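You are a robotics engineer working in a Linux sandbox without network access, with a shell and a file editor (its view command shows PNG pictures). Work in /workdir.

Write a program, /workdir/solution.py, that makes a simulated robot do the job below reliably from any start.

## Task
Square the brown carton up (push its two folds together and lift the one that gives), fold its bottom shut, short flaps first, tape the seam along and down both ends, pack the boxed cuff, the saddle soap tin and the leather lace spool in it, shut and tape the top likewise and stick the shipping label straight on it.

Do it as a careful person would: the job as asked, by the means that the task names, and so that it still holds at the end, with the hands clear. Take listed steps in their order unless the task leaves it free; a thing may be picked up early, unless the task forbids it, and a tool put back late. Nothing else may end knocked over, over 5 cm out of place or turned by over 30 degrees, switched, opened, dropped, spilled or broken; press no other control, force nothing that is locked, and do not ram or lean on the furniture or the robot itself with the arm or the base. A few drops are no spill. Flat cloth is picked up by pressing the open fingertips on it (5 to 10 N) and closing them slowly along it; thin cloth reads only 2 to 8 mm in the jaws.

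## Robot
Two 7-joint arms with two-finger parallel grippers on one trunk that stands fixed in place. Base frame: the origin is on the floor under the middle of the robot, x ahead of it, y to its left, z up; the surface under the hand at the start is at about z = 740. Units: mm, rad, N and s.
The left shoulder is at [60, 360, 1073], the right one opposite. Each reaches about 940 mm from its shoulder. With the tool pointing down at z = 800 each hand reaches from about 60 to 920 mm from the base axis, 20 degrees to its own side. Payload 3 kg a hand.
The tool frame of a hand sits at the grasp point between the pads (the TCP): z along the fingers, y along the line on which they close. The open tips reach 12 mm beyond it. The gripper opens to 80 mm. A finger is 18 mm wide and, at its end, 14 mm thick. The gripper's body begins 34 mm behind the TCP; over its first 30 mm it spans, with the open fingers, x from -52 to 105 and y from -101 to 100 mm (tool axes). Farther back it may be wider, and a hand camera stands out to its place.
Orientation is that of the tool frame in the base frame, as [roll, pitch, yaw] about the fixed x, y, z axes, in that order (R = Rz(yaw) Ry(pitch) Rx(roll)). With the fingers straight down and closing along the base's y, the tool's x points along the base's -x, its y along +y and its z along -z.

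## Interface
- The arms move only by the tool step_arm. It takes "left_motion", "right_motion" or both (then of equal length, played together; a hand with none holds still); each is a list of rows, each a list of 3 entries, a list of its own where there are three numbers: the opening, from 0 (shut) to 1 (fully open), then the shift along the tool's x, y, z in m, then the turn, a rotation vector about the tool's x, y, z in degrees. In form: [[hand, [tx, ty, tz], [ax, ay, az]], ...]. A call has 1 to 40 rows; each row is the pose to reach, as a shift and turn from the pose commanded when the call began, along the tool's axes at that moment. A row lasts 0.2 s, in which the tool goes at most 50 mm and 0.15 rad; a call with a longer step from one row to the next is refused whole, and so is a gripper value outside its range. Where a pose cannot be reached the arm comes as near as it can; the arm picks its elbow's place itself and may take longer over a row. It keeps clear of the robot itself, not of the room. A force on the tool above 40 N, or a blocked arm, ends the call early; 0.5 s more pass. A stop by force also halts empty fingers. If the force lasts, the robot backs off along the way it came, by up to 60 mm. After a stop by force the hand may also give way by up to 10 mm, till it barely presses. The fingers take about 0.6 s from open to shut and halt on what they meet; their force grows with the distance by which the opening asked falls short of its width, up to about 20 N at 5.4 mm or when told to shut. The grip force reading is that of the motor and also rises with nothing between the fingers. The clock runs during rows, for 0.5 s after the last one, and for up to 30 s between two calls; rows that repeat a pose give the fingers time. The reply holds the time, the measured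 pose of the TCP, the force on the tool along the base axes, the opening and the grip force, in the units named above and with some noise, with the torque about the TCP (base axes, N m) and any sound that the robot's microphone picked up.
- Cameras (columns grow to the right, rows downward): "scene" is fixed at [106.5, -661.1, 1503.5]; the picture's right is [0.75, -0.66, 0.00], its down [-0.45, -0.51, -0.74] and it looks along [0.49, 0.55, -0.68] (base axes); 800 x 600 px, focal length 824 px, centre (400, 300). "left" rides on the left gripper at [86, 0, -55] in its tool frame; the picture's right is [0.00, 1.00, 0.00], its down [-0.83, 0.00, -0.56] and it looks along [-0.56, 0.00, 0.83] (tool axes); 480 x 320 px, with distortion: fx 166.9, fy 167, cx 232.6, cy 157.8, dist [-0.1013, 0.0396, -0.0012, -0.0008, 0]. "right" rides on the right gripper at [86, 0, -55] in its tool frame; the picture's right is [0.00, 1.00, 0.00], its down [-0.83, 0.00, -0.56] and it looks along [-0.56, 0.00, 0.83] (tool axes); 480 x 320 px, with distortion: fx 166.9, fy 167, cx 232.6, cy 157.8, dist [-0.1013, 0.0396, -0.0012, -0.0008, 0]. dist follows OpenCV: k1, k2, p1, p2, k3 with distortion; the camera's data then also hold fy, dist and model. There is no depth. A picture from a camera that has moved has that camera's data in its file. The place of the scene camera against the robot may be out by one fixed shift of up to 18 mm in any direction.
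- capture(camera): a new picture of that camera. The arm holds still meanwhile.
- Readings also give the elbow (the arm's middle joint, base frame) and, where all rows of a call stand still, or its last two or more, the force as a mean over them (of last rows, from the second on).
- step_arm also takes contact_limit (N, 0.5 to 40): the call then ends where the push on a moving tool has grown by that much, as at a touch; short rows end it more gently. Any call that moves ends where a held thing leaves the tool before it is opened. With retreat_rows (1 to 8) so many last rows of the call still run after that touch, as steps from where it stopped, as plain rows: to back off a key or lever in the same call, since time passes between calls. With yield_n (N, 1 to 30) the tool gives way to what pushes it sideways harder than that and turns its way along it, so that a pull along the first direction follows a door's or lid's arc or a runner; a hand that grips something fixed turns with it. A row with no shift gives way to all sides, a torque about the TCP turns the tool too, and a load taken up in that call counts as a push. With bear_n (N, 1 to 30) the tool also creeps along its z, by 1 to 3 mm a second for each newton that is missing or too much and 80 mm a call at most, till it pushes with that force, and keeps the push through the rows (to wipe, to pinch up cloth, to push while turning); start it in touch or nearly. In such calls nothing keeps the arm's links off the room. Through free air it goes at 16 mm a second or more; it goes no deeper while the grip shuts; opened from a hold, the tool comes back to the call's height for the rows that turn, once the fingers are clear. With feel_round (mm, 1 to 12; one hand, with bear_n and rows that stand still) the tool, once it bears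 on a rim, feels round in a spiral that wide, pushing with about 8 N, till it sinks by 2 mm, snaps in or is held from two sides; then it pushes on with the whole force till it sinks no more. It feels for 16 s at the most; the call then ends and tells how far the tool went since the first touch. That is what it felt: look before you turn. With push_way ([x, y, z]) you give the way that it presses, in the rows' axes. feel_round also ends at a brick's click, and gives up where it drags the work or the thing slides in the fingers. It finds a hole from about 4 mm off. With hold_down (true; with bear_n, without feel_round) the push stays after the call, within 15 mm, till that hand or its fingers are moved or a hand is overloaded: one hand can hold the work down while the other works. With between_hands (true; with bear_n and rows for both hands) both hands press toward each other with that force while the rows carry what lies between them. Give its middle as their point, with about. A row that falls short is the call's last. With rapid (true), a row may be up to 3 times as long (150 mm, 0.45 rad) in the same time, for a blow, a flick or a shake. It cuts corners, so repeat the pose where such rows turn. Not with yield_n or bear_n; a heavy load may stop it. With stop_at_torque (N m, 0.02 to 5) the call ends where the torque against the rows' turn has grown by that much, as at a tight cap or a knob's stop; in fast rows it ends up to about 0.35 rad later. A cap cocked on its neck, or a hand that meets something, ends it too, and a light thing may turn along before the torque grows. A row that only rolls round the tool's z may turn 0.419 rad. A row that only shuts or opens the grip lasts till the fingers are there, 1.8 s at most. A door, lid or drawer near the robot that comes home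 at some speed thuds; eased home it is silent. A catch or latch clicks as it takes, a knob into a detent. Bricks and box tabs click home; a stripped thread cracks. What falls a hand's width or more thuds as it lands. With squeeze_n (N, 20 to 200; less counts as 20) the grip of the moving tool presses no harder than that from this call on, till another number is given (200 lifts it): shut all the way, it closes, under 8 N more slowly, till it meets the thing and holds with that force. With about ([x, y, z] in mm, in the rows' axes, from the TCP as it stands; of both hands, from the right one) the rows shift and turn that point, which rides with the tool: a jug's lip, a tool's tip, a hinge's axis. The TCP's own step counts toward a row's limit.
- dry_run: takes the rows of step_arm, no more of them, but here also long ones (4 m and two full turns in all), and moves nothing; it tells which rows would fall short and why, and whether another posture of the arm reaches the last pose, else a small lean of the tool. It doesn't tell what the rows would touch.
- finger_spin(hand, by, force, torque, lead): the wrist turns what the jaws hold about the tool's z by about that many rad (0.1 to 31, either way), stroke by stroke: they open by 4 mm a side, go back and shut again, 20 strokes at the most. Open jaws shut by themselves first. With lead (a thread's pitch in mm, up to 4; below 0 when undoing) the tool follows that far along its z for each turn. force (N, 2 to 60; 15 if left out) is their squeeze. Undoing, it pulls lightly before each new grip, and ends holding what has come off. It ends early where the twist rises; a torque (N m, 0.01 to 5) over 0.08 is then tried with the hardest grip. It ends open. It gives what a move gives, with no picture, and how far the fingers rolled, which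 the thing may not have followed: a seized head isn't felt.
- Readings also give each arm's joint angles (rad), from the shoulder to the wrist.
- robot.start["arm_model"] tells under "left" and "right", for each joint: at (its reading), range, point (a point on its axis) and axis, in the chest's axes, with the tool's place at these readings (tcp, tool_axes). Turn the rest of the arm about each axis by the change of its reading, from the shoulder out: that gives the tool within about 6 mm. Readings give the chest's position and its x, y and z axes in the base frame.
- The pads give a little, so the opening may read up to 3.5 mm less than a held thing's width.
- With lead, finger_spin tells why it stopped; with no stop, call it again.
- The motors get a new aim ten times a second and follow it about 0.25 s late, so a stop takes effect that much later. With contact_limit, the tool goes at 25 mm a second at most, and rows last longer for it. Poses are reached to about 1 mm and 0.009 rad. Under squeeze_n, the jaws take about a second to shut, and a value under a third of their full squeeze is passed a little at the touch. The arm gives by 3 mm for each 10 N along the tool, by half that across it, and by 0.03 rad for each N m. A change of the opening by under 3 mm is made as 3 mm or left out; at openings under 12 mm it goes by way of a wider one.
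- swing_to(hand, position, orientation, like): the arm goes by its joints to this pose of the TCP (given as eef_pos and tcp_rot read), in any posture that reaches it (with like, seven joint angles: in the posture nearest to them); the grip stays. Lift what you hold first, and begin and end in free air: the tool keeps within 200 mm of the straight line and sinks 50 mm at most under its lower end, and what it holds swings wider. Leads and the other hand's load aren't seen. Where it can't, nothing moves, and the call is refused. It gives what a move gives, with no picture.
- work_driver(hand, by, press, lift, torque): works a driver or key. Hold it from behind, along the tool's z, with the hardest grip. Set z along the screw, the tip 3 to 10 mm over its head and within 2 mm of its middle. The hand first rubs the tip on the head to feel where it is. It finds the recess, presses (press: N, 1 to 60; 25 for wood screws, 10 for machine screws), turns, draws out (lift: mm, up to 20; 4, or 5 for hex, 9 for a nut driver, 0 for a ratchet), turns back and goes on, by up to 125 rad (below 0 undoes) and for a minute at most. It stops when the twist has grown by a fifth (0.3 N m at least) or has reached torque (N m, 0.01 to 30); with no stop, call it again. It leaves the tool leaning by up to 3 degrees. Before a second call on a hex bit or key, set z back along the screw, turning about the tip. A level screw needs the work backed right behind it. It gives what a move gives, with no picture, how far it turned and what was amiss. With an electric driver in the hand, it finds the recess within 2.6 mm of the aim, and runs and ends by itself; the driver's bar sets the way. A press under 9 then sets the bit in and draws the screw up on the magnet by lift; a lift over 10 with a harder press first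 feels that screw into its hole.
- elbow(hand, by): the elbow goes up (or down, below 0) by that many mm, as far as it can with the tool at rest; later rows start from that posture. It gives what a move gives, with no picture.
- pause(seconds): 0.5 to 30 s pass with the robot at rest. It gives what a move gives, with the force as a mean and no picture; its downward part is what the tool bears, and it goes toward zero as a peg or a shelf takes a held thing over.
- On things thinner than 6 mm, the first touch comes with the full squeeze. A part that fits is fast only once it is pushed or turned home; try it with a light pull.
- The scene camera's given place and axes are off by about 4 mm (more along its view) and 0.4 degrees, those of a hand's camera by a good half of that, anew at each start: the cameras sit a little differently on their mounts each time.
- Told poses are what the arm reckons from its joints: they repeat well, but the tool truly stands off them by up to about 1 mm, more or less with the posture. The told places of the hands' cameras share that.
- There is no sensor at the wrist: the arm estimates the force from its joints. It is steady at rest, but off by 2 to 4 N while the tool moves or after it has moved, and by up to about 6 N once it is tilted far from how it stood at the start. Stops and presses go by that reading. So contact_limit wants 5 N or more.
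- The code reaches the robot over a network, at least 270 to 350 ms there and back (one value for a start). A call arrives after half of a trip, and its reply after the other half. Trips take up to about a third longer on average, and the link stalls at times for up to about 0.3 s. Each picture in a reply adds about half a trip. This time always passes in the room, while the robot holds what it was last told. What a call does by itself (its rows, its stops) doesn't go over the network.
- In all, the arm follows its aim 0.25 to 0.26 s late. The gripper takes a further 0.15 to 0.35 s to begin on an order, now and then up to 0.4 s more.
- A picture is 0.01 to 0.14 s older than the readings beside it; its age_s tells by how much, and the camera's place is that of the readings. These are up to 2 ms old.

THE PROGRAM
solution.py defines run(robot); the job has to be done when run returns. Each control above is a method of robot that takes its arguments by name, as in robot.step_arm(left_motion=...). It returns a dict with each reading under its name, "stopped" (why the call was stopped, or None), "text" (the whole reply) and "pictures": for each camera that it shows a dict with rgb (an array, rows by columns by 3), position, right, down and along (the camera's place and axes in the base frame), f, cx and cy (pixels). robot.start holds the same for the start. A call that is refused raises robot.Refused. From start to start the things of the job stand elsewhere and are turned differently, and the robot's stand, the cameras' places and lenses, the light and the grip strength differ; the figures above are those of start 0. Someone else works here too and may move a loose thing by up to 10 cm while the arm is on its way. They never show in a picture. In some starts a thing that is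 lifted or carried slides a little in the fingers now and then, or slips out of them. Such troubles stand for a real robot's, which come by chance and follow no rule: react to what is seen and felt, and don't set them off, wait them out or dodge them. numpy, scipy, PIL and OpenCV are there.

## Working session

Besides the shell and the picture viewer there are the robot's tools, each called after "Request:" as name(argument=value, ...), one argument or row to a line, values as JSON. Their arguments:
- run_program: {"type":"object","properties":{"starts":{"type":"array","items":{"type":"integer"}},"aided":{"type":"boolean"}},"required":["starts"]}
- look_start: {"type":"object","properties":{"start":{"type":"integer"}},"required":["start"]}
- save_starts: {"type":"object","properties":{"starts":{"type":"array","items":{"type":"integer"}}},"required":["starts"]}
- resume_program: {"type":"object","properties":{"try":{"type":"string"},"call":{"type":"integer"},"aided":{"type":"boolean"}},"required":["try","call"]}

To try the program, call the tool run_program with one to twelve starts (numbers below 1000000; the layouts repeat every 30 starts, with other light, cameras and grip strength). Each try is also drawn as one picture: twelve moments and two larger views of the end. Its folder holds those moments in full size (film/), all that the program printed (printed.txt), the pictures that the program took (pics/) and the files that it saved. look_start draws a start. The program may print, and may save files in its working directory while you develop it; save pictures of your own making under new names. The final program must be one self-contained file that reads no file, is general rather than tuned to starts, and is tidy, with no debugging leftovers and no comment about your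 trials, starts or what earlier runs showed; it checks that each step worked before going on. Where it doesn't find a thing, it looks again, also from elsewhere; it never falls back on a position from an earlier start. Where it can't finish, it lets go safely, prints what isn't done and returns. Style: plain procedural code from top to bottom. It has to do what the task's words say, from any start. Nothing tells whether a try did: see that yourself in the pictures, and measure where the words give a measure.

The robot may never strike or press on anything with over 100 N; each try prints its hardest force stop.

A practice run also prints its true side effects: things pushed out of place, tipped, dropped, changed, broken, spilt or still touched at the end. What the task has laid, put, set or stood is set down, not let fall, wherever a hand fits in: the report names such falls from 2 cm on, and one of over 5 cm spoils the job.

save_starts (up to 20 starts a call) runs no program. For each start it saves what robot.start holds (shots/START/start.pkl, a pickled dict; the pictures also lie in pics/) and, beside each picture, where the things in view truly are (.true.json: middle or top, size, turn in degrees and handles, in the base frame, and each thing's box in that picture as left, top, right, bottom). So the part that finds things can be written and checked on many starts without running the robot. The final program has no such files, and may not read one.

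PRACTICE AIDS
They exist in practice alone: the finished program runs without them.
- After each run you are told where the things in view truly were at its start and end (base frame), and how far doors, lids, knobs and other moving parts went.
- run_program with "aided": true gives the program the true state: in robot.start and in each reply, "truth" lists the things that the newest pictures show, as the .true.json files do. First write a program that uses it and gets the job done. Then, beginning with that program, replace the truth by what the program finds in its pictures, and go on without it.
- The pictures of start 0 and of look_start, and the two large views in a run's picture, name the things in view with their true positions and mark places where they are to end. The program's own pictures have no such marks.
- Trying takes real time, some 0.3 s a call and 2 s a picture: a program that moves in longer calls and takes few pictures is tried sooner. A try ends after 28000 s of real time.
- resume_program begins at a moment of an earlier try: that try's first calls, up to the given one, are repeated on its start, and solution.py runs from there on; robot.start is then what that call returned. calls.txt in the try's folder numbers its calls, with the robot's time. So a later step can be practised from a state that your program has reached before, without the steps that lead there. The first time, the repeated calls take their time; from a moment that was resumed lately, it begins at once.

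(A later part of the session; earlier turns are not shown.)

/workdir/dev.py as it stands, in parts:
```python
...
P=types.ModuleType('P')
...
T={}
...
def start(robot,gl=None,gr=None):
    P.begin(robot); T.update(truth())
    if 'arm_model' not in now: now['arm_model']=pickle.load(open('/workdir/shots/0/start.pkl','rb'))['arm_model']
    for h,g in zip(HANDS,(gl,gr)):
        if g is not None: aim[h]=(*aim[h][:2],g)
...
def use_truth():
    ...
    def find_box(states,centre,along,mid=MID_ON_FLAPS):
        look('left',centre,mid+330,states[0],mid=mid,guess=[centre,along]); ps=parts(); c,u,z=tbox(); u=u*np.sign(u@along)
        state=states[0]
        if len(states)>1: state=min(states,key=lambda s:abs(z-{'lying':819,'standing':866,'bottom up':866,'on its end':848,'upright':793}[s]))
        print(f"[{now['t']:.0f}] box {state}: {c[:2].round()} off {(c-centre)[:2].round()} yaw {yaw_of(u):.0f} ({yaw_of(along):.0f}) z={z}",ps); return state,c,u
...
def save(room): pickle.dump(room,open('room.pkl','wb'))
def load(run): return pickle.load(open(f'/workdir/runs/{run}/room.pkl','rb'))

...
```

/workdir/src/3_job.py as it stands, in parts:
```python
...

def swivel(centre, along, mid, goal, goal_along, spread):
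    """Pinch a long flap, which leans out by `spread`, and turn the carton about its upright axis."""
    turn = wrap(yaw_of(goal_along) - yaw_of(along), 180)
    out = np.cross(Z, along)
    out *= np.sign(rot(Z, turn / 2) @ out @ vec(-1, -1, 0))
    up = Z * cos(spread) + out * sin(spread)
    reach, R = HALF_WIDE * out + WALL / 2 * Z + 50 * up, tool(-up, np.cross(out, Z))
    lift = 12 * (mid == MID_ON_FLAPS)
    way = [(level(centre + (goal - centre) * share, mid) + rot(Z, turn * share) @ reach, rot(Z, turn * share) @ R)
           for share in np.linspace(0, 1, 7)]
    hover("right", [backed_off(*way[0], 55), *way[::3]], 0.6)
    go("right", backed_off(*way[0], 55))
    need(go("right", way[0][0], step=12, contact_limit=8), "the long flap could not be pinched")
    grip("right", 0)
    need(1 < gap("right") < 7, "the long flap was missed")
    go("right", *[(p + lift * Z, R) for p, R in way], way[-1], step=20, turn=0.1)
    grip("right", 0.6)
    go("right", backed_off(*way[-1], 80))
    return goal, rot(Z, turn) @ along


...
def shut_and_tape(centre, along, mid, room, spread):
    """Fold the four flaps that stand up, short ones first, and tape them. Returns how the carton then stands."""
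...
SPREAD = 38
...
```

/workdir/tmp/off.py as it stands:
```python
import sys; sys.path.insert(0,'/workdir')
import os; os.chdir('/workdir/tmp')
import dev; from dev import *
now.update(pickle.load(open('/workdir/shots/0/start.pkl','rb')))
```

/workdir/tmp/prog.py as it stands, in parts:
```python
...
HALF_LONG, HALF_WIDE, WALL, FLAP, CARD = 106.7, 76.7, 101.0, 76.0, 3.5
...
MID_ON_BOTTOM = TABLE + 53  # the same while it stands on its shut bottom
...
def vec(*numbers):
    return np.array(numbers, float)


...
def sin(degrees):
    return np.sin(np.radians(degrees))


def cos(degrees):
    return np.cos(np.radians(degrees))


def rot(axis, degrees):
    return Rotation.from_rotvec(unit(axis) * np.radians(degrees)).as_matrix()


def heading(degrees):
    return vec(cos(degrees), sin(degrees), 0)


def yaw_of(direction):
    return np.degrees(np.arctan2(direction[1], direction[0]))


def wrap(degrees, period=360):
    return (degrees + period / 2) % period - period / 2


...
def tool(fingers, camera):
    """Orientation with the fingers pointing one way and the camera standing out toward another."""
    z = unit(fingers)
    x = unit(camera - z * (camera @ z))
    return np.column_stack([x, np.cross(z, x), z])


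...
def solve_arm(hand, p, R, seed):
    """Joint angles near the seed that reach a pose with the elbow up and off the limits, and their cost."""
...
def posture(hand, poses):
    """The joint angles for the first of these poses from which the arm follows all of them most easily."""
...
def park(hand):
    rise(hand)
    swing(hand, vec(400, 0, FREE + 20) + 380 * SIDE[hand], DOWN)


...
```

Request:
resume_program(
  try="052_start26",
  call=256,
  aided=true,
)

```text
start 26: the program ran to its end; ended at 804 s after 79 calls; force stops 0; side effects: none; picture: runs/055_start26/film.png
truly, at the start (base frame, mm): brown carton middle [500.0, 95.0, 742.0], turned -90.0 degrees; boxed cuff middle [588.0, 428.0, 758.0], turned -116.0 degrees; brown carton inside top [455.0, 95.0, 818.0], turned -90.0 degrees; saddle soap tin middle [660.0, 239.0, 753.0], turned -30.0 degrees; leather lace spool middle [465.0, 386.0, 758.0], turned 152.0 degrees; shipping label middle [610.0, -365.0, 815.0], turned -90.0 degrees; brown carton back wall middle [500.0, -55.0, 751.0], turned to 178.0 degrees (shut 90.0, open 0.0); brown carton back bottom flap middle [411.0, -55.0, 751.0], turned to 0.0 degrees (shut 90.0, open 0.0); brown carton back top flap middle [589.0, -55.0, 751.0], turned to 0.0 degrees (shut 90.0, open 0.0); red tape gun middle [440.0, -381.0, 769.0], turned 90.0 degrees; brown carton front bottom flap middle [411.0, 95.0, 742.0], turned to 0.0 degrees (shut 90.0, open 0.0); brown carton front top flap middle [589.0, 95.0, 742.0], turned to 0.0 degrees (shut 90.0, open 0.0); brown carton left wall middle [500.0, 125.0, 748.0], turned to 2.0 degrees (shut 90.0, open 0.0); label feeder middle [636.0, -365.0, 777.0], turned -90.0 degrees;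 brown carton left bottom flap middle [415.0, 125.0, 748.0], turned to 0.0 degrees (shut 90.0, open 0.0); brown carton left top flap middle [585.0, 125.0, 748.0], turned to 0.0 degrees (shut 90.0, open 0.0)
truly, at the end (base frame, mm): brown carton middle [498.0, 156.0, 792.0], turned -5.0 degrees; boxed cuff middle [495.0, 65.0, 762.0], turned -91.0 degrees; saddle soap tin middle [495.0, 39.0, 793.0], turned 59.0 degrees; leather lace spool middle [494.0, 95.0, 798.0], turned 91.0 degrees; shipping label middle [610.0, -365.0, 815.0], turned -90.0 degrees; brown carton right top flap middle [602.0, 71.0, 877.0], turned to -1.4 degrees (shut 90.0, open 0.0); brown carton front top flap middle [500.0, 179.0, 873.0], turned to -38.0 degrees (shut 90.0, open 0.0); brown carton back top flap middle [490.0, -21.0, 873.0], turned to -37.9 degrees (shut 90.0, open 0.0); brown carton left top flap middle [387.0, 87.0, 877.0], turned to -1.5 degrees (shut 90.0, open 0.0); brown carton right wall middle [601.0, 70.0, 792.0], turned to 87.5 degrees (shut 90.0, open 0.0); brown carton back wall middle [492.0, 2.0, 792.0], turned to 92.5 degrees (shut 90.0, open 0.0); brown carton right bottom flap middle [563.0, 72.0, 749.0], turned to 95.7 degrees (shut 90.0, open 0.0); brown carton left wall middle [388.0, 87.0, 792.0], turned to 87.5 degrees (shut 90.0, open 0.0); brown carton back bottom flap middle [495.0, 40.0, 742.0], turned to 90.0 degrees (shut 90.0, open 0.0); brown carton front bottom flap middle [495.0, 118.0, 742.0], turned to 90.3 degrees (shut 90.0, open 0.0); brown carton left bottom flap middle [426.0, 86.0, 749.0], turned to 95.5 degrees (shut 90.0, open 0.0)
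truly, parts that move: brown carton back wall turns from 90 (shut) to 0 (open) degrees: 178 at the start, 92.5 to 178 on the way, 92.5 at the end; brown carton back bottom flap turns from 90 (shut) to 0 (open) degrees: 0 at the start, 0 to 90.2 on the way, 90 at the end; brown carton back top flap turns from 90 (shut) to 0 (open) degrees: 0 at the start, -67.1 to 0.7 on the way, -37.9 at the end; brown carton front bottom flap turns from 90 (shut) to 0 (open) degrees: 0 at the start, 0 to 90.4 on the way, 90.3 at the end; brown carton front top flap turns from 90 (shut) to 0 (open) degrees: 0 at the start, -67.2 to 1.3 on the way, -38 at the end; brown carton left wall turns from 90 (shut) to 0 (open) degrees: 2 at the start, 2 to 87.5 on the way, 87.5 at the end; brown carton left bottom flap turns from 90 (shut) to 0 (open) degrees: 0 at the start, 0 to 96.1 on the way, 95.5 at the end; brown carton left top flap turns from 90 (shut) to 0 (open) degrees: 0 at the start, -1.5 to 0.1 on the way, -1.5 at the end
[627] box spread: [489.  70.] off [0. 0.] yaw -1 (-1) z=792.0 bbf=90 btf=-38 bw=92 fbf=90 ftf=-38 ltf=0 lw=88 rbf=96 rtf=0 rw=88 
[642] 5 True z=778 moved [4. 2.] bbf=90 btf=-38 bw=92 fbf=90 lbf=96 ltf=0 lw=88 rbf=96 rtf=-2 rw=88 : L e=[0, -1, 0] F=[0, 1, -2] 
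[654] -5 True z=778 moved [-0.  0.] bbf=90 btf=-38 bw=92 fbf=90 ftf=-38 lbf=96 ltf=-0 lw=88 rbf=96 rw=88 : L e=[1, -1, 0] F=[0, 0, -2] 
[665] 9 True z=778 moved [7. 4.] bbf=90 btf=-38 bw=92 fbf=90 lbf=96 ltf=-0 lw=88 rbf=96 rtf=-2 rw=88 : L e=[1, 0, 0] F=[1, 1, -3] 
[677] -9 True z=778 moved [-4.  2.] bbf=90 btf=-38 bw=92 fbf=90 ftf=-38 lbf=96 ltf=-2 lw=88 rbf=96 rw=88 : L e=[0, -1, 0] F=[2, 1, -4] 
[713] in: L e=[0, 0, 0] F=[1, 0, -2] R e=[0, 0, 0] F=[0, 4, 2] 
[715] down -0.2: L e=[0, 0, 0] F=[1, 1, -1] R e=[0, 0, 0] F=[0, 4, 2] 
[752] in: L e=[0, 0, 0] F=[1, 1, -3] R e=[0, 0, 0] F=[0, 2, 1] 
[753] down -0.7: L e=[0, 0, 0] F=[1, 1, -1] R e=[0, 0, 0] F=[0, 2, 1] 
[789] in: L e=[-1, 0, -1] F=[-2, 2, 2] R e=[0, 0, 0] F=[1, 1, 0] 
[791] down -0.3: L e=[0, 0, 0] F=[-1, 2, 2] R e=[0, 0, 0] F=[1, 1, 0] 
[803] box packed: [494.  78.] off [-1.  0.] yaw -5 (-1) z=792.0 bbf=90 btf=-38 bw=92 fbf=90 ftf=-38 lbf=96 ltf=-2 lw=88 rbf=96 rtf=-1 rw=88 
[('boxed cuff', [495.0, 65.0, 762.0], 0), ('saddle soap tin', [495.0, 39.0, 793.0], 0), ('leather lace spool', [494.0, 95.0, 798.0], 0)]
```

```bash
cd /workdir && python3 - <<'E'
s=open('src/3_job.py').read()
s=s.replace('''def swivel(centre, along, mid, goal, goal_along, spread):
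    """Pinch a long flap, which leans out by `spread`, and turn the carton about its upright axis."""
    turn = wrap(yaw_of(goal_along) - yaw_of(along), 180)
    out = np.cross(Z, along)
    out *= np.sign(rot(Z, turn / 2) @ out @ vec(-1, -1, 0))
''','''def swivel(centre, along, mid, goal, goal_along, spread):
    """Pinch the near or the right long flap, which leans out by `spread`, and turn the carton on the spot."""
    out, goal_out = (np.cross(Z, v) * np.sign(np.cross(Z, v) @ (-X - Y)) for v in (along, goal_along))
    turn = wrap(yaw_of(goal_out) - yaw_of(out))
''')
open('src/3_job.py','w').write(s)
E
cat > tmp/t.py <<'E'
from off import *
np.set_printoptions(precision=2,suppress=True,linewidth=200)
for cx,cy in((490,70),(420,170),(420,70),(490,190)):
  for mid,spread in ((866,0),(793,38)):
    way=[]
    for out in (-Y,heading(-135),-X):
        up = Z * cos(spread) + out * sin(spread)
        way.append((vec(cx,cy,mid)+HALF_WIDE * out + WALL / 2 * Z + 50 * up, tool(-up, np.cross(out, Z))))
    c,q=posture('right',way); print(cx,cy,mid,round(c,2))
    for p,R in way:
        q,c=solve_arm('right',p,R,q); print('    ',p.round(),q,round(c,2))
E
cd tmp && python3 t.py; cd ..; tail -1 runs/055_start26/calls.txt
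cat > solution.py <<'E'
import sys; sys.path.insert(0,'/workdir')
import dev; from dev import *
def run(robot):
    start(robot,1,.8); use_truth(); room=load('052_start26'); save(room); room['flat']=None
    c,u=vec(494,78,740),heading(-5); park('left')
    c,u=swivel(c,u,MID_ON_BOTTOM,room['spot'],Y,SPREAD)
    _,c,u=P.find_box(('packed',),c,u,MID_ON_BOTTOM); print([(n,T[n]['centre'],T[n].get('tilt')) for n in P.GOODS])
    c,u=shut_and_tape(c,u,MID_ON_BOTTOM,room,SPREAD)
E
```

```text
490 70 866 0.44
     [490.  -7. 966.] [0.69 0.15 0.   2.16 0.   0.83 0.69] 0.0
     [436.  16. 966.] [ 0.79  0.09 -0.    2.25  0.    0.8   1.57] 0.0
     [413.  70. 966.] [ 2.19  0.89 -1.5   2.08  0.98  1.21  1.81] 0.44
490 70 793 0.33
     [490. -37. 883.] [ 0.58  0.24  0.    2.35  1.33  0.56 -0.6 ] 0.0
     [414.  -6. 883.] [ 1.59  0.28 -0.68  2.35  2.55  0.1  -0.76] 0.1
     [383.  70. 883.] [ 1.7   0.67 -0.53  1.9   2.49 -0.53  0.27] 0.32
420 170 866 0.6
     [420.  93. 966.] [0.9  0.21 0.   2.08 0.   0.85 0.9 ] 0.0
     [366. 116. 966.] [ 1.15  0.18 -0.15  2.13  0.04  0.84  1.76] 0.02
     [343. 170. 966.] [ 2.26  1.16 -1.55  1.9   1.19  1.43  1.96] 0.6
420 170 793 0.51
     [420.  63. 883.] [ 0.05  0.64  0.6   1.95 -2.46 -0.37 -3.26] 0.14
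     [344.  94. 883.] [ 0.91  0.27  0.    2.28 -2.25  0.1  -2.36] 0.0
     [313. 170. 883.] [ 1.23  0.37  0.    2.15 -1.1   0.71 -2.58] 0.0
420 70 866 0.53
     [420.  -7. 966.] [0.78 0.01 0.   2.34 0.   0.78 0.78] 0.0
     [366.  16. 966.] [ 0.89 -0.04  0.    2.41  0.    0.77  1.67] 0.0
     [343.  70. 966.] [ 2.42  1.1  -1.65  2.21  1.14  1.36  1.81] 0.53
420 70 793 0.39
     [420. -37. 883.] [ 0.69  0.12  0.    2.52  1.49  0.5  -0.68] 0.0
     [344.  -6. 883.] [ 2.33  0.41 -1.22  2.52  2.52  0.18 -0.45] 0.28
     [313.  70. 883.] [ 1.89  0.64 -0.57  2.    2.5  -0.57  0.4 ] 0.38
490 190 866 0.55
     [490. 113. 966.] [0.83 0.38 0.   1.83 0.   0.93 0.83] 0.0
     [436. 136. 966.] [ 0.97  0.33 -0.05  1.9   0.02  0.91  1.69] 0.0
     [413. 190. 966.] [ 2.01  1.06 -1.4   1.69  1.08  1.36  1.99] 0.55
490 190 793 0.69
     [490.  83. 883.] [ 0.25  0.76  0.38  1.62 -2.5  -0.55 -3.17] 0.31
     [414. 114. 883.] [ 0.81  0.4   0.    2.09 -2.16  0.02 -2.53] 0.0
     [383. 190. 883.] [ 1.12  0.47  0.    2.   -1.1   0.67 -2.7 ] 0.0
335 803.5 s capture
```

```bash
cd /workdir && sed -i 's/for out in (-Y,heading(-135),-X)/for out in (-Y,heading(-45),X)/' tmp/t.py && cd tmp && python3 t.py | grep -v "^ " ; python3 t.py | sed -n 5,8p; cd .. && python3 - <<'E'
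s=open('src/3_job.py').read()
s=s.replace("Pinch the near or the right long flap","Pinch the far or the right long flap").replace("@ (-X - Y)) for v in","@ (X - Y)) for v in")
open('src/3_job.py','w').write(s)
E
```

```text
490 70 866 0.0
490 70 793 0.01
420 170 866 0.0
420 170 793 0.02
420 70 866 0.0
420 70 793 0.01
490 190 866 0.0
490 190 793 6.34
490 70 793 0.01
     [490. -37. 883.] [ 0.58  0.24  0.    2.35  1.33  0.56 -0.6 ] 0.0
     [566.  -6. 883.] [ 0.45  0.58 -0.    1.76  0.69  1.15 -0.74] 0.0
     [597.  70. 883.] [ 0.56  1.21  0.    0.62  0.35  1.88 -1.  ] 0.0
```

Request:
resume_program(
  try="055_start26",
  call=335,
  aided=true,
)

```text
start 26: the program crashed; ended at 900 s after 34 calls; force stops 0; side effects: none; picture: runs/056_start26/film.png
truly, at the start (base frame, mm): brown carton middle [500.0, 95.0, 742.0], turned -90.0 degrees; boxed cuff middle [588.0, 428.0, 758.0], turned -116.0 degrees; brown carton inside top [455.0, 95.0, 818.0], turned -90.0 degrees; saddle soap tin middle [660.0, 239.0, 753.0], turned -30.0 degrees; leather lace spool middle [465.0, 386.0, 758.0], turned 152.0 degrees; shipping label middle [610.0, -365.0, 815.0], turned -90.0 degrees; brown carton back wall middle [500.0, -55.0, 751.0], turned to 178.0 degrees (shut 90.0, open 0.0); brown carton back bottom flap middle [411.0, -55.0, 751.0], turned to 0.0 degrees (shut 90.0, open 0.0); brown carton back top flap middle [589.0, -55.0, 751.0], turned to 0.0 degrees (shut 90.0, open 0.0); red tape gun middle [440.0, -381.0, 769.0], turned 90.0 degrees; brown carton front bottom flap middle [411.0, 95.0, 742.0], turned to 0.0 degrees (shut 90.0, open 0.0); brown carton front top flap middle [589.0, 95.0, 742.0], turned to 0.0 degrees (shut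 90.0, open 0.0); brown carton left wall middle [500.0, 125.0, 748.0], turned to 2.0 degrees (shut 90.0, open 0.0); label feeder middle [636.0, -365.0, 777.0], turned -90.0 degrees; brown carton left bottom flap middle [415.0, 125.0, 748.0], turned to 0.0 degrees (shut 90.0, open 0.0); brown carton left top flap middle [585.0, 125.0, 748.0], turned to 0.0 degrees (shut 90.0, open 0.0)
truly, at the end (base frame, mm): brown carton middle [413.0, 69.0, 792.0], turned 90.0 degrees; boxed cuff middle [503.0, 74.0, 762.0], turned 3.0 degrees; saddle soap tin middle [529.0, 76.0, 793.0], turned 153.0 degrees; leather lace spool middle [473.0, 70.0, 798.0], turned -174.0 degrees; shipping label middle [610.0, -365.0, 815.0], turned -90.0 degrees; brown carton back top flap middle [588.0, 75.0, 874.0], turned to -35.0 degrees (shut 90.0, open 0.0); brown carton left top flap middle [488.0, 3.0, 838.0], turned to 91.9 degrees (shut 90.0, open 0.0); brown carton right top flap middle [491.0, 141.0, 838.0], turned to 91.8 degrees (shut 90.0, open 0.0); brown carton back wall middle [566.0, 75.0, 792.0], turned to 92.5 degrees (shut 90.0, open 0.0); brown carton front top flap middle [389.0, 69.0, 873.0], turned to -38.0 degrees (shut 90.0, open 0.0); brown carton left wall middle [490.0, -35.0, 792.0], turned to 87.5 degrees (shut 90.0, open 0.0); brown carton back bottom flap middle [528.0, 75.0, 742.0], turned to 90.0 degrees (shut 90.0, open 0.0); brown carton left bottom flap middle [488.0, 3.0, 749.0], turned to 95.4 degrees (shut 90.0, open 0.0); carton leaflet middle [869.0, -15.0, 873.0], turned -90.0 degrees; brown carton right bottom flap middle [491.0, 141.0, 749.0], turned to 95.7 degrees (shut 90.0, open 0.0); brown carton front bottom flap middle [451.0, 69.0, 742.0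], turned to 90.2 degrees (shut 90.0, open 0.0)
truly, parts that move: brown carton back wall turns from 90 (shut) to 0 (open) degrees: 178 at the start, 92.5 to 178 on the way, 92.5 at the end; brown carton back bottom flap turns from 90 (shut) to 0 (open) degrees: 0 at the start, 0 to 90.2 on the way, 90 at the end; brown carton back top flap turns from 90 (shut) to 0 (open) degrees: 0 at the start, -67.1 to 0.7 on the way, -35 at the end; brown carton front bottom flap turns from 90 (shut) to 0 (open) degrees: 0 at the start, 0 to 90.4 on the way, 90.2 at the end; brown carton front top flap turns from 90 (shut) to 0 (open) degrees: 0 at the start, -67.2 to 1.3 on the way, -38 at the end; brown carton left wall turns from 90 (shut) to 0 (open) degrees: 2 at the start, 2 to 87.5 on the way, 87.5 at the end; brown carton left bottom flap turns from 90 (shut) to 0 (open) degrees: 0 at the start, 0 to 96.1 on the way, 95.4 at the end; brown carton left top flap turns from 90 (shut) to 0 (open) degrees: 0 at the start, -1.5 to 151 on the way, 91.9 at the end
!! [828] ['swivel:556'] None ['right hand out of reach, approached as far as the arm can: row 1 (row 1: the arm is stretched; short by 34.0 mm and 0.0 rad)']
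!! [830] ['rise:247', 'park:273'] None ['right hand out of reach, approached as far as the arm can: row 2 (row 2: the arm is stretched; short by 39.0 mm and 0.0 rad)']
[838] box packed: [490.  72.] off [0. 2.] yaw 90 (90) z=792.0 bbf=90 btf=-35 bw=92 fbf=90 ftf=-38 lbf=95 ltf=-1 lw=88 rbf=96 rtf=-1 rw=88 
[('boxed cuff', [504.0, 74.0, 762.0], 0), ('saddle soap tin', [529.0, 76.0, 793.0], 0), ('leather lace spool', [474.0, 70.0, 798.0], 0)]
[891] box short flaps in: [490.  72.] off [0. 0.] yaw 90 (90) z=792.0 bbf=90 btf=-35 bw=92 fbf=90 ftf=-38 lbf=95 ltf=92 lw=88 rbf=96 rtf=92 rw=88 
!! [899] ['swing:260', 'hover:267'] None ['right hand out of reach, approached as far as the arm can: row 12 (row 12: the arm is stretched; short by 14.0 mm and 0.052 rad)']
Traceback (most recent call last):
  File "solution.py", line 8, in run
    c,u=shut_and_tape(c,u,MID_ON_BOTTOM,room,SPREAD)
        ~~~~~~~~~~~~~^^^^^^^^^^^^^^^^^^^^^^^^^^^^^^^
  File "prog.py", line 739, in shut_and_tape
    centre, along = swivel(centre, along, mid, room["spot"], X, spread)
                    ~~~~~~^^^^^^^^^^^^^^^^^^^^^^^^^^^^^^^^^^^^^^^^^^^^^
  File "prog.py", line 549, in swivel
    hover("right", [backed_off(*way[0], 55), *way[::3]], 0.6)
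    ~~~~~^^^^^^^^^^^^^^^^^^^^^^^^^^^^^^^^^^^^^^^^^^^^^^^^^^^^
  File "prog.py", line 267, in hover
    swing(hand, level(p, max(height, p[2])), R, [pose[:2] for pose in poses])
    ~~~~~^^^^^^^^^^^^^^^^^^^^^^^^^^^^^^^^^^^^^^^^^^^^^^^^^^^^^^^^^^^^^^^^^^^^
  File "prog.py", line 260, in swing
    need(go(hand, (p, R)), f"the {hand} hand could not get to {p.round()}")
    ~~~~^^^^^^^^^^^^^^^^^^^^^^^^^^^^^^^^^^^^^^^^^^^^^^^^^^^^^^^^^^^^^^^^^^^
  File "prog.py", line 241, in need
    raise Unfinished(complaint)
P.Unfinished: the right hand could not get to [ 631.   72. 1080.]
```

```bash
cd /workdir; ls; wc -l src/*.py dev.py solution.py; cat src/1_base.py
```

```text
__pycache__
dev.py
kin.py
last.sh
lib.py
mont.py
pics
runs
shots
solution.py
src
start0
tmp
viz.py
  276 src/1_base.py
  500 src/3_job.py
  102 dev.py
    8 solution.py
  886 total
"""Square, fold, tape, pack, shut and label a carton with two arms. Lengths in mm, angles in degrees."""
import itertools

import cv2
import numpy as np
from scipy.optimize import least_squares
from scipy.spatial.transform import Rotation

X, Y, Z = np.eye(3)
HANDS = ("left", "right")
SIDE = {"left": Y, "right": -Y}
TABLE = 740.0
FREE = TABLE + 340          # height at which a hand passes over everything on the table

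# The carton: half length and half width between the middles of its walls, and so on.
HALF_LONG, HALF_WIDE, WALL, FLAP, CARD = 106.7, 76.7, 101.0, 76.0, 3.5
FLAT_LONG, FLAT_WIDE, FLAT_TOP = 360.0, 254.0, TABLE + 11
MID_ON_FLAPS = TABLE + 126  # height of the walls' middle while it stands on open flaps
MID_ON_BOTTOM = TABLE + 53  # the same while it stands on its shut bottom

robot = None
now = {}                    # the newest readings
aim = {}                    # for each hand the place, orientation and opening last commanded
heard = []                  # the sounds picked up so far


class Unfinished(Exception):
    """A step did not work and the job cannot go on."""


# ---------------------------------------------------------------- geometry

def vec(*numbers):
    return np.array(numbers, float)


def unit(v):
    return np.asarray(v, float) / np.linalg.norm(v)


def sin(degrees):
    return np.sin(np.radians(degrees))


def cos(degrees):
    return np.cos(np.radians(degrees))


def rot(axis, degrees):
    return Rotation.from_rotvec(unit(axis) * np.radians(degrees)).as_matrix()


def heading(degrees):
    return vec(cos(degrees), sin(degrees), 0)


def yaw_of(direction):
    return np.degrees(np.arctan2(direction[1], direction[0]))


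def wrap(degrees, period=360):
    return (degrees + period / 2) % period - period / 2


def level(point, height):
    return vec(point[0], point[1], height)


def apart(a, b):
    """Distance as seen from above."""
    return np.hypot(a[0] - b[0], a[1] - b[1])


def tool(fingers, camera):
    """Orientation with the fingers pointing one way and the camera standing out toward another."""
    z = unit(fingers)
    x = unit(camera - z * (camera @ z))
    return np.column_stack([x, np.cross(z, x), z])


DOWN = tool(-Z, -X)


# ---------------------------------------------------------------- arm postures

def forward(hand, q):
    """Tool pose at these joint angles, with a point and the direction of each joint's axis."""
    model = now["arm_model"][hand]
    R, shift, points, axes = np.eye(3), np.array(now["chest position"], float), [], []
    for angle, rest, point, axis in zip(q, model["at"], np.array(model["point"]), np.array(model["axis"])):
        points.append(R @ point + shift)
        axes.append(R @ axis)
        step = cv2.Rodrigues(axis * (angle - rest))[0]
        shift, R = shift + R @ (point - step @ point), R @ step
    return R @ model["tcp"] + shift, R @ np.array(model["tool_axes"]).T, np.array(points), np.array(axes)


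def solve_arm(hand, p, R, seed):
    """Joint angles near the seed that reach a pose with the elbow up and off the limits, and their cost."""
    low, high = np.array(now["arm_model"][hand]["range"]).T

    def cramp(q):
        return np.maximum(q - high + 0.4, 0) - np.maximum(low + 0.4 - q, 0)

    def residual(q):
        p0, R0 = forward(hand, q)[:2]
        return np.r_[(p0 - p) / 15, 20 * cv2.Rodrigues(R0 @ R.T)[0].ravel(), 2 * cramp(q), 0.6 * q[2]]

    def slope(q):
        p0, _, points, axes = forward(hand, q)
        return np.vstack([np.cross(axes, p0 - points).T / 15, 20 * axes.T,
                          np.diag(2.0 * (cramp(q) != 0)), 0.6 * np.eye(7)[2]])

    fit = least_squares(residual, np.clip(seed, low + 0.01, high - 0.01), slope, (low, high), max_nfev=40, ftol=1e-3)
    return fit.x, fit.cost


def posture(hand, poses):
    """The joint angles for the first of these poses from which the arm follows all of them most easily."""
    best = (np.inf, None)
    for q5, q7 in itertools.product((0, -1.7, 1.7), (-2.6, -0.8, 1.0)):
        first, worst = solve_arm(hand, *poses[0], vec(0, 0.2, 0, 2.1, q5, 0.8, q7))
        q = first
        for p, R in poses[1:]:
            if worst < best[0]:
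                before = q
                q, cost = solve_arm(hand, p, R, q)
                worst = max(worst, cost + max(0, np.abs(q - before).max() - 1.8))
        worst += 0.01 * abs(first[4]) + 0.6 * max(0, abs(first[4]) - 1.9)
        if worst < best[0]:
            best = (worst, first)
    return best


# ---------------------------------------------------------------- moving

def place(hand):
    return np.array(now[hand + "_eef_pos"], float)


def facing(hand):
    return Rotation.from_euler("xyz", now[hand + "_tcp_rot"]).as_matrix()


def force(hand):
    return np.array(now[hand + "_wrist_force"], float)


def gap(hand):
    return now[hand + "_finger_gap"]


def take_in(reply):
    now.update(reply)
    heard.extend(line for line in reply["text"].splitlines() if "heard" in line)
    return reply


def stay(hand):
    """Take the pose where the hand stands as the one commanded."""
    aim[hand] = (place(hand), facing(hand), aim[hand][2])


def begin(the_robot):
    global robot
    robot = the_robot
    now.update(robot.start)
    for hand in HANDS:
        aim[hand] = (place(hand), facing(hand), min(1.0, gap(hand) / 80))


def rows_through(ways, step, turn):
    """Cut each hand's waypoints (place, orientation, opening; None keeps one) into rows that run together."""
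    last = {hand: aim[hand] for hand in ways}
    rows = {hand: [] for hand in ways}
    for i in range(max(map(len, ways.values()))):
        goal, spin, count = {}, {}, 1
        for hand, points in ways.items():
            point = points[min(i, len(points) - 1)]
            point = point if isinstance(point, tuple) else (point,)
            goal[hand] = tuple(old if new is None else new for new, old in itertools.zip_longest(point, last[hand]))
            spin[hand] = Rotation.from_matrix(last[hand][1].T @ goal[hand][1]).as_rotvec()
            need = max(np.linalg.norm(goal[hand][0] - last[hand][0]) / step, np.linalg.norm(spin[hand]) / turn)
            count = max(count, int(np.ceil(need - 1e-6)))
        for hand in ways:
            (p0, R0, _), (p1, _, opening) = last[hand], goal[hand]
            for share in np.arange(1, count + 1) / count:
                rows[hand].append((p0 + share * (p1 - p0), R0 @ cv2.Rodrigues(share * spin[hand])[0], opening))
        last = goal
    return rows


def move(ways, step=40, turn=0.13, rest=0, **options):
    """Move one or both hands through waypoints. Tells whether they got there without being stopped."""
    rows = rows_through(ways, step, turn)
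    rows = {hand: rows[hand] + rows[hand][-1:] * rest for hand in rows}
    for first in range(0, len(rows[next(iter(rows))]), 40):
        motions = {}
        for hand in rows:
            p0, R0, _ = aim[hand]
            motions[hand + "_motion"] = [
                [float(opening), (R0.T @ (p - p0) / 1000).tolist(),
                 Rotation.from_matrix(R0.T @ R).as_rotvec(degrees=True).tolist()]
                for p, R, opening in rows[hand][first:first + 40]]
        reply = take_in(robot.step_arm(**motions, **options))
        for hand in rows:
            aim[hand] = rows[hand][first:first + 40][-1]
        fell_short = "out of reach" in reply["text"] and any(
            np.linalg.norm(place(hand) - aim[hand][0]) > 12 for hand in rows)
        if reply["stopped"] or fell_short:
            for hand in rows:
                stay(hand)
            return False
    return True


def go(hand, *points, **options):
    return move({hand: points}, **options)


def together(pairs, **options):
    """Move both hands through waypoints given as (left, right) pairs."""
    return move(dict(zip(HANDS, zip(*pairs))), **options)


def grip(hand, opening):
    go(hand, (None, None, opening), rest=6)


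def touch(hand, goal, push=6):
    """Move slowly toward the goal. Tells whether the hand met something on the way."""
    return not go(hand, goal, step=5, contact_limit=push)


def wait(seconds):
    take_in(robot.pause(seconds=seconds))


def need(condition, complaint):
    if not condition:
        raise Unfinished(complaint)


def rise(hand, height=FREE):
    stay(hand)
    if place(hand)[2] < height - 5:
        go(hand, level(place(hand), height))


def swing(hand, p, R, then=()):
    """Go through free air to a pose, in a posture that also suits the poses that follow."""
    q = posture(hand, [(p, R), *then])[1]
    try:
        take_in(robot.swing_to(hand=hand, position=p.tolist(), like=q.tolist(),
                               orientation=Rotation.from_matrix(R).as_euler("xyz").tolist()))
    except robot.Refused:
        pass
    stay(hand)
    if np.linalg.norm(place(hand) - p) > 3 or np.trace(facing(hand).T @ R) < 2.999:
        need(go(hand, (p, R)), f"the {hand} hand could not get to {p.round()}")


def hover(hand, poses, opening=None, height=FREE):
    """Bring the hand over the first of these poses, ready to go through them."""
    rise(hand, height)
    p, R = poses[0][:2]
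    swing(hand, level(p, max(height, p[2])), R, [pose[:2] for pose in poses])
    if opening is not None and opening != aim[hand][2]:
        go(hand, (None, None, opening), rest=2)


def park(hand):
    rise(hand)
    swing(hand, vec(400, 0, FREE + 20) + 380 * SIDE[hand], DOWN)
```

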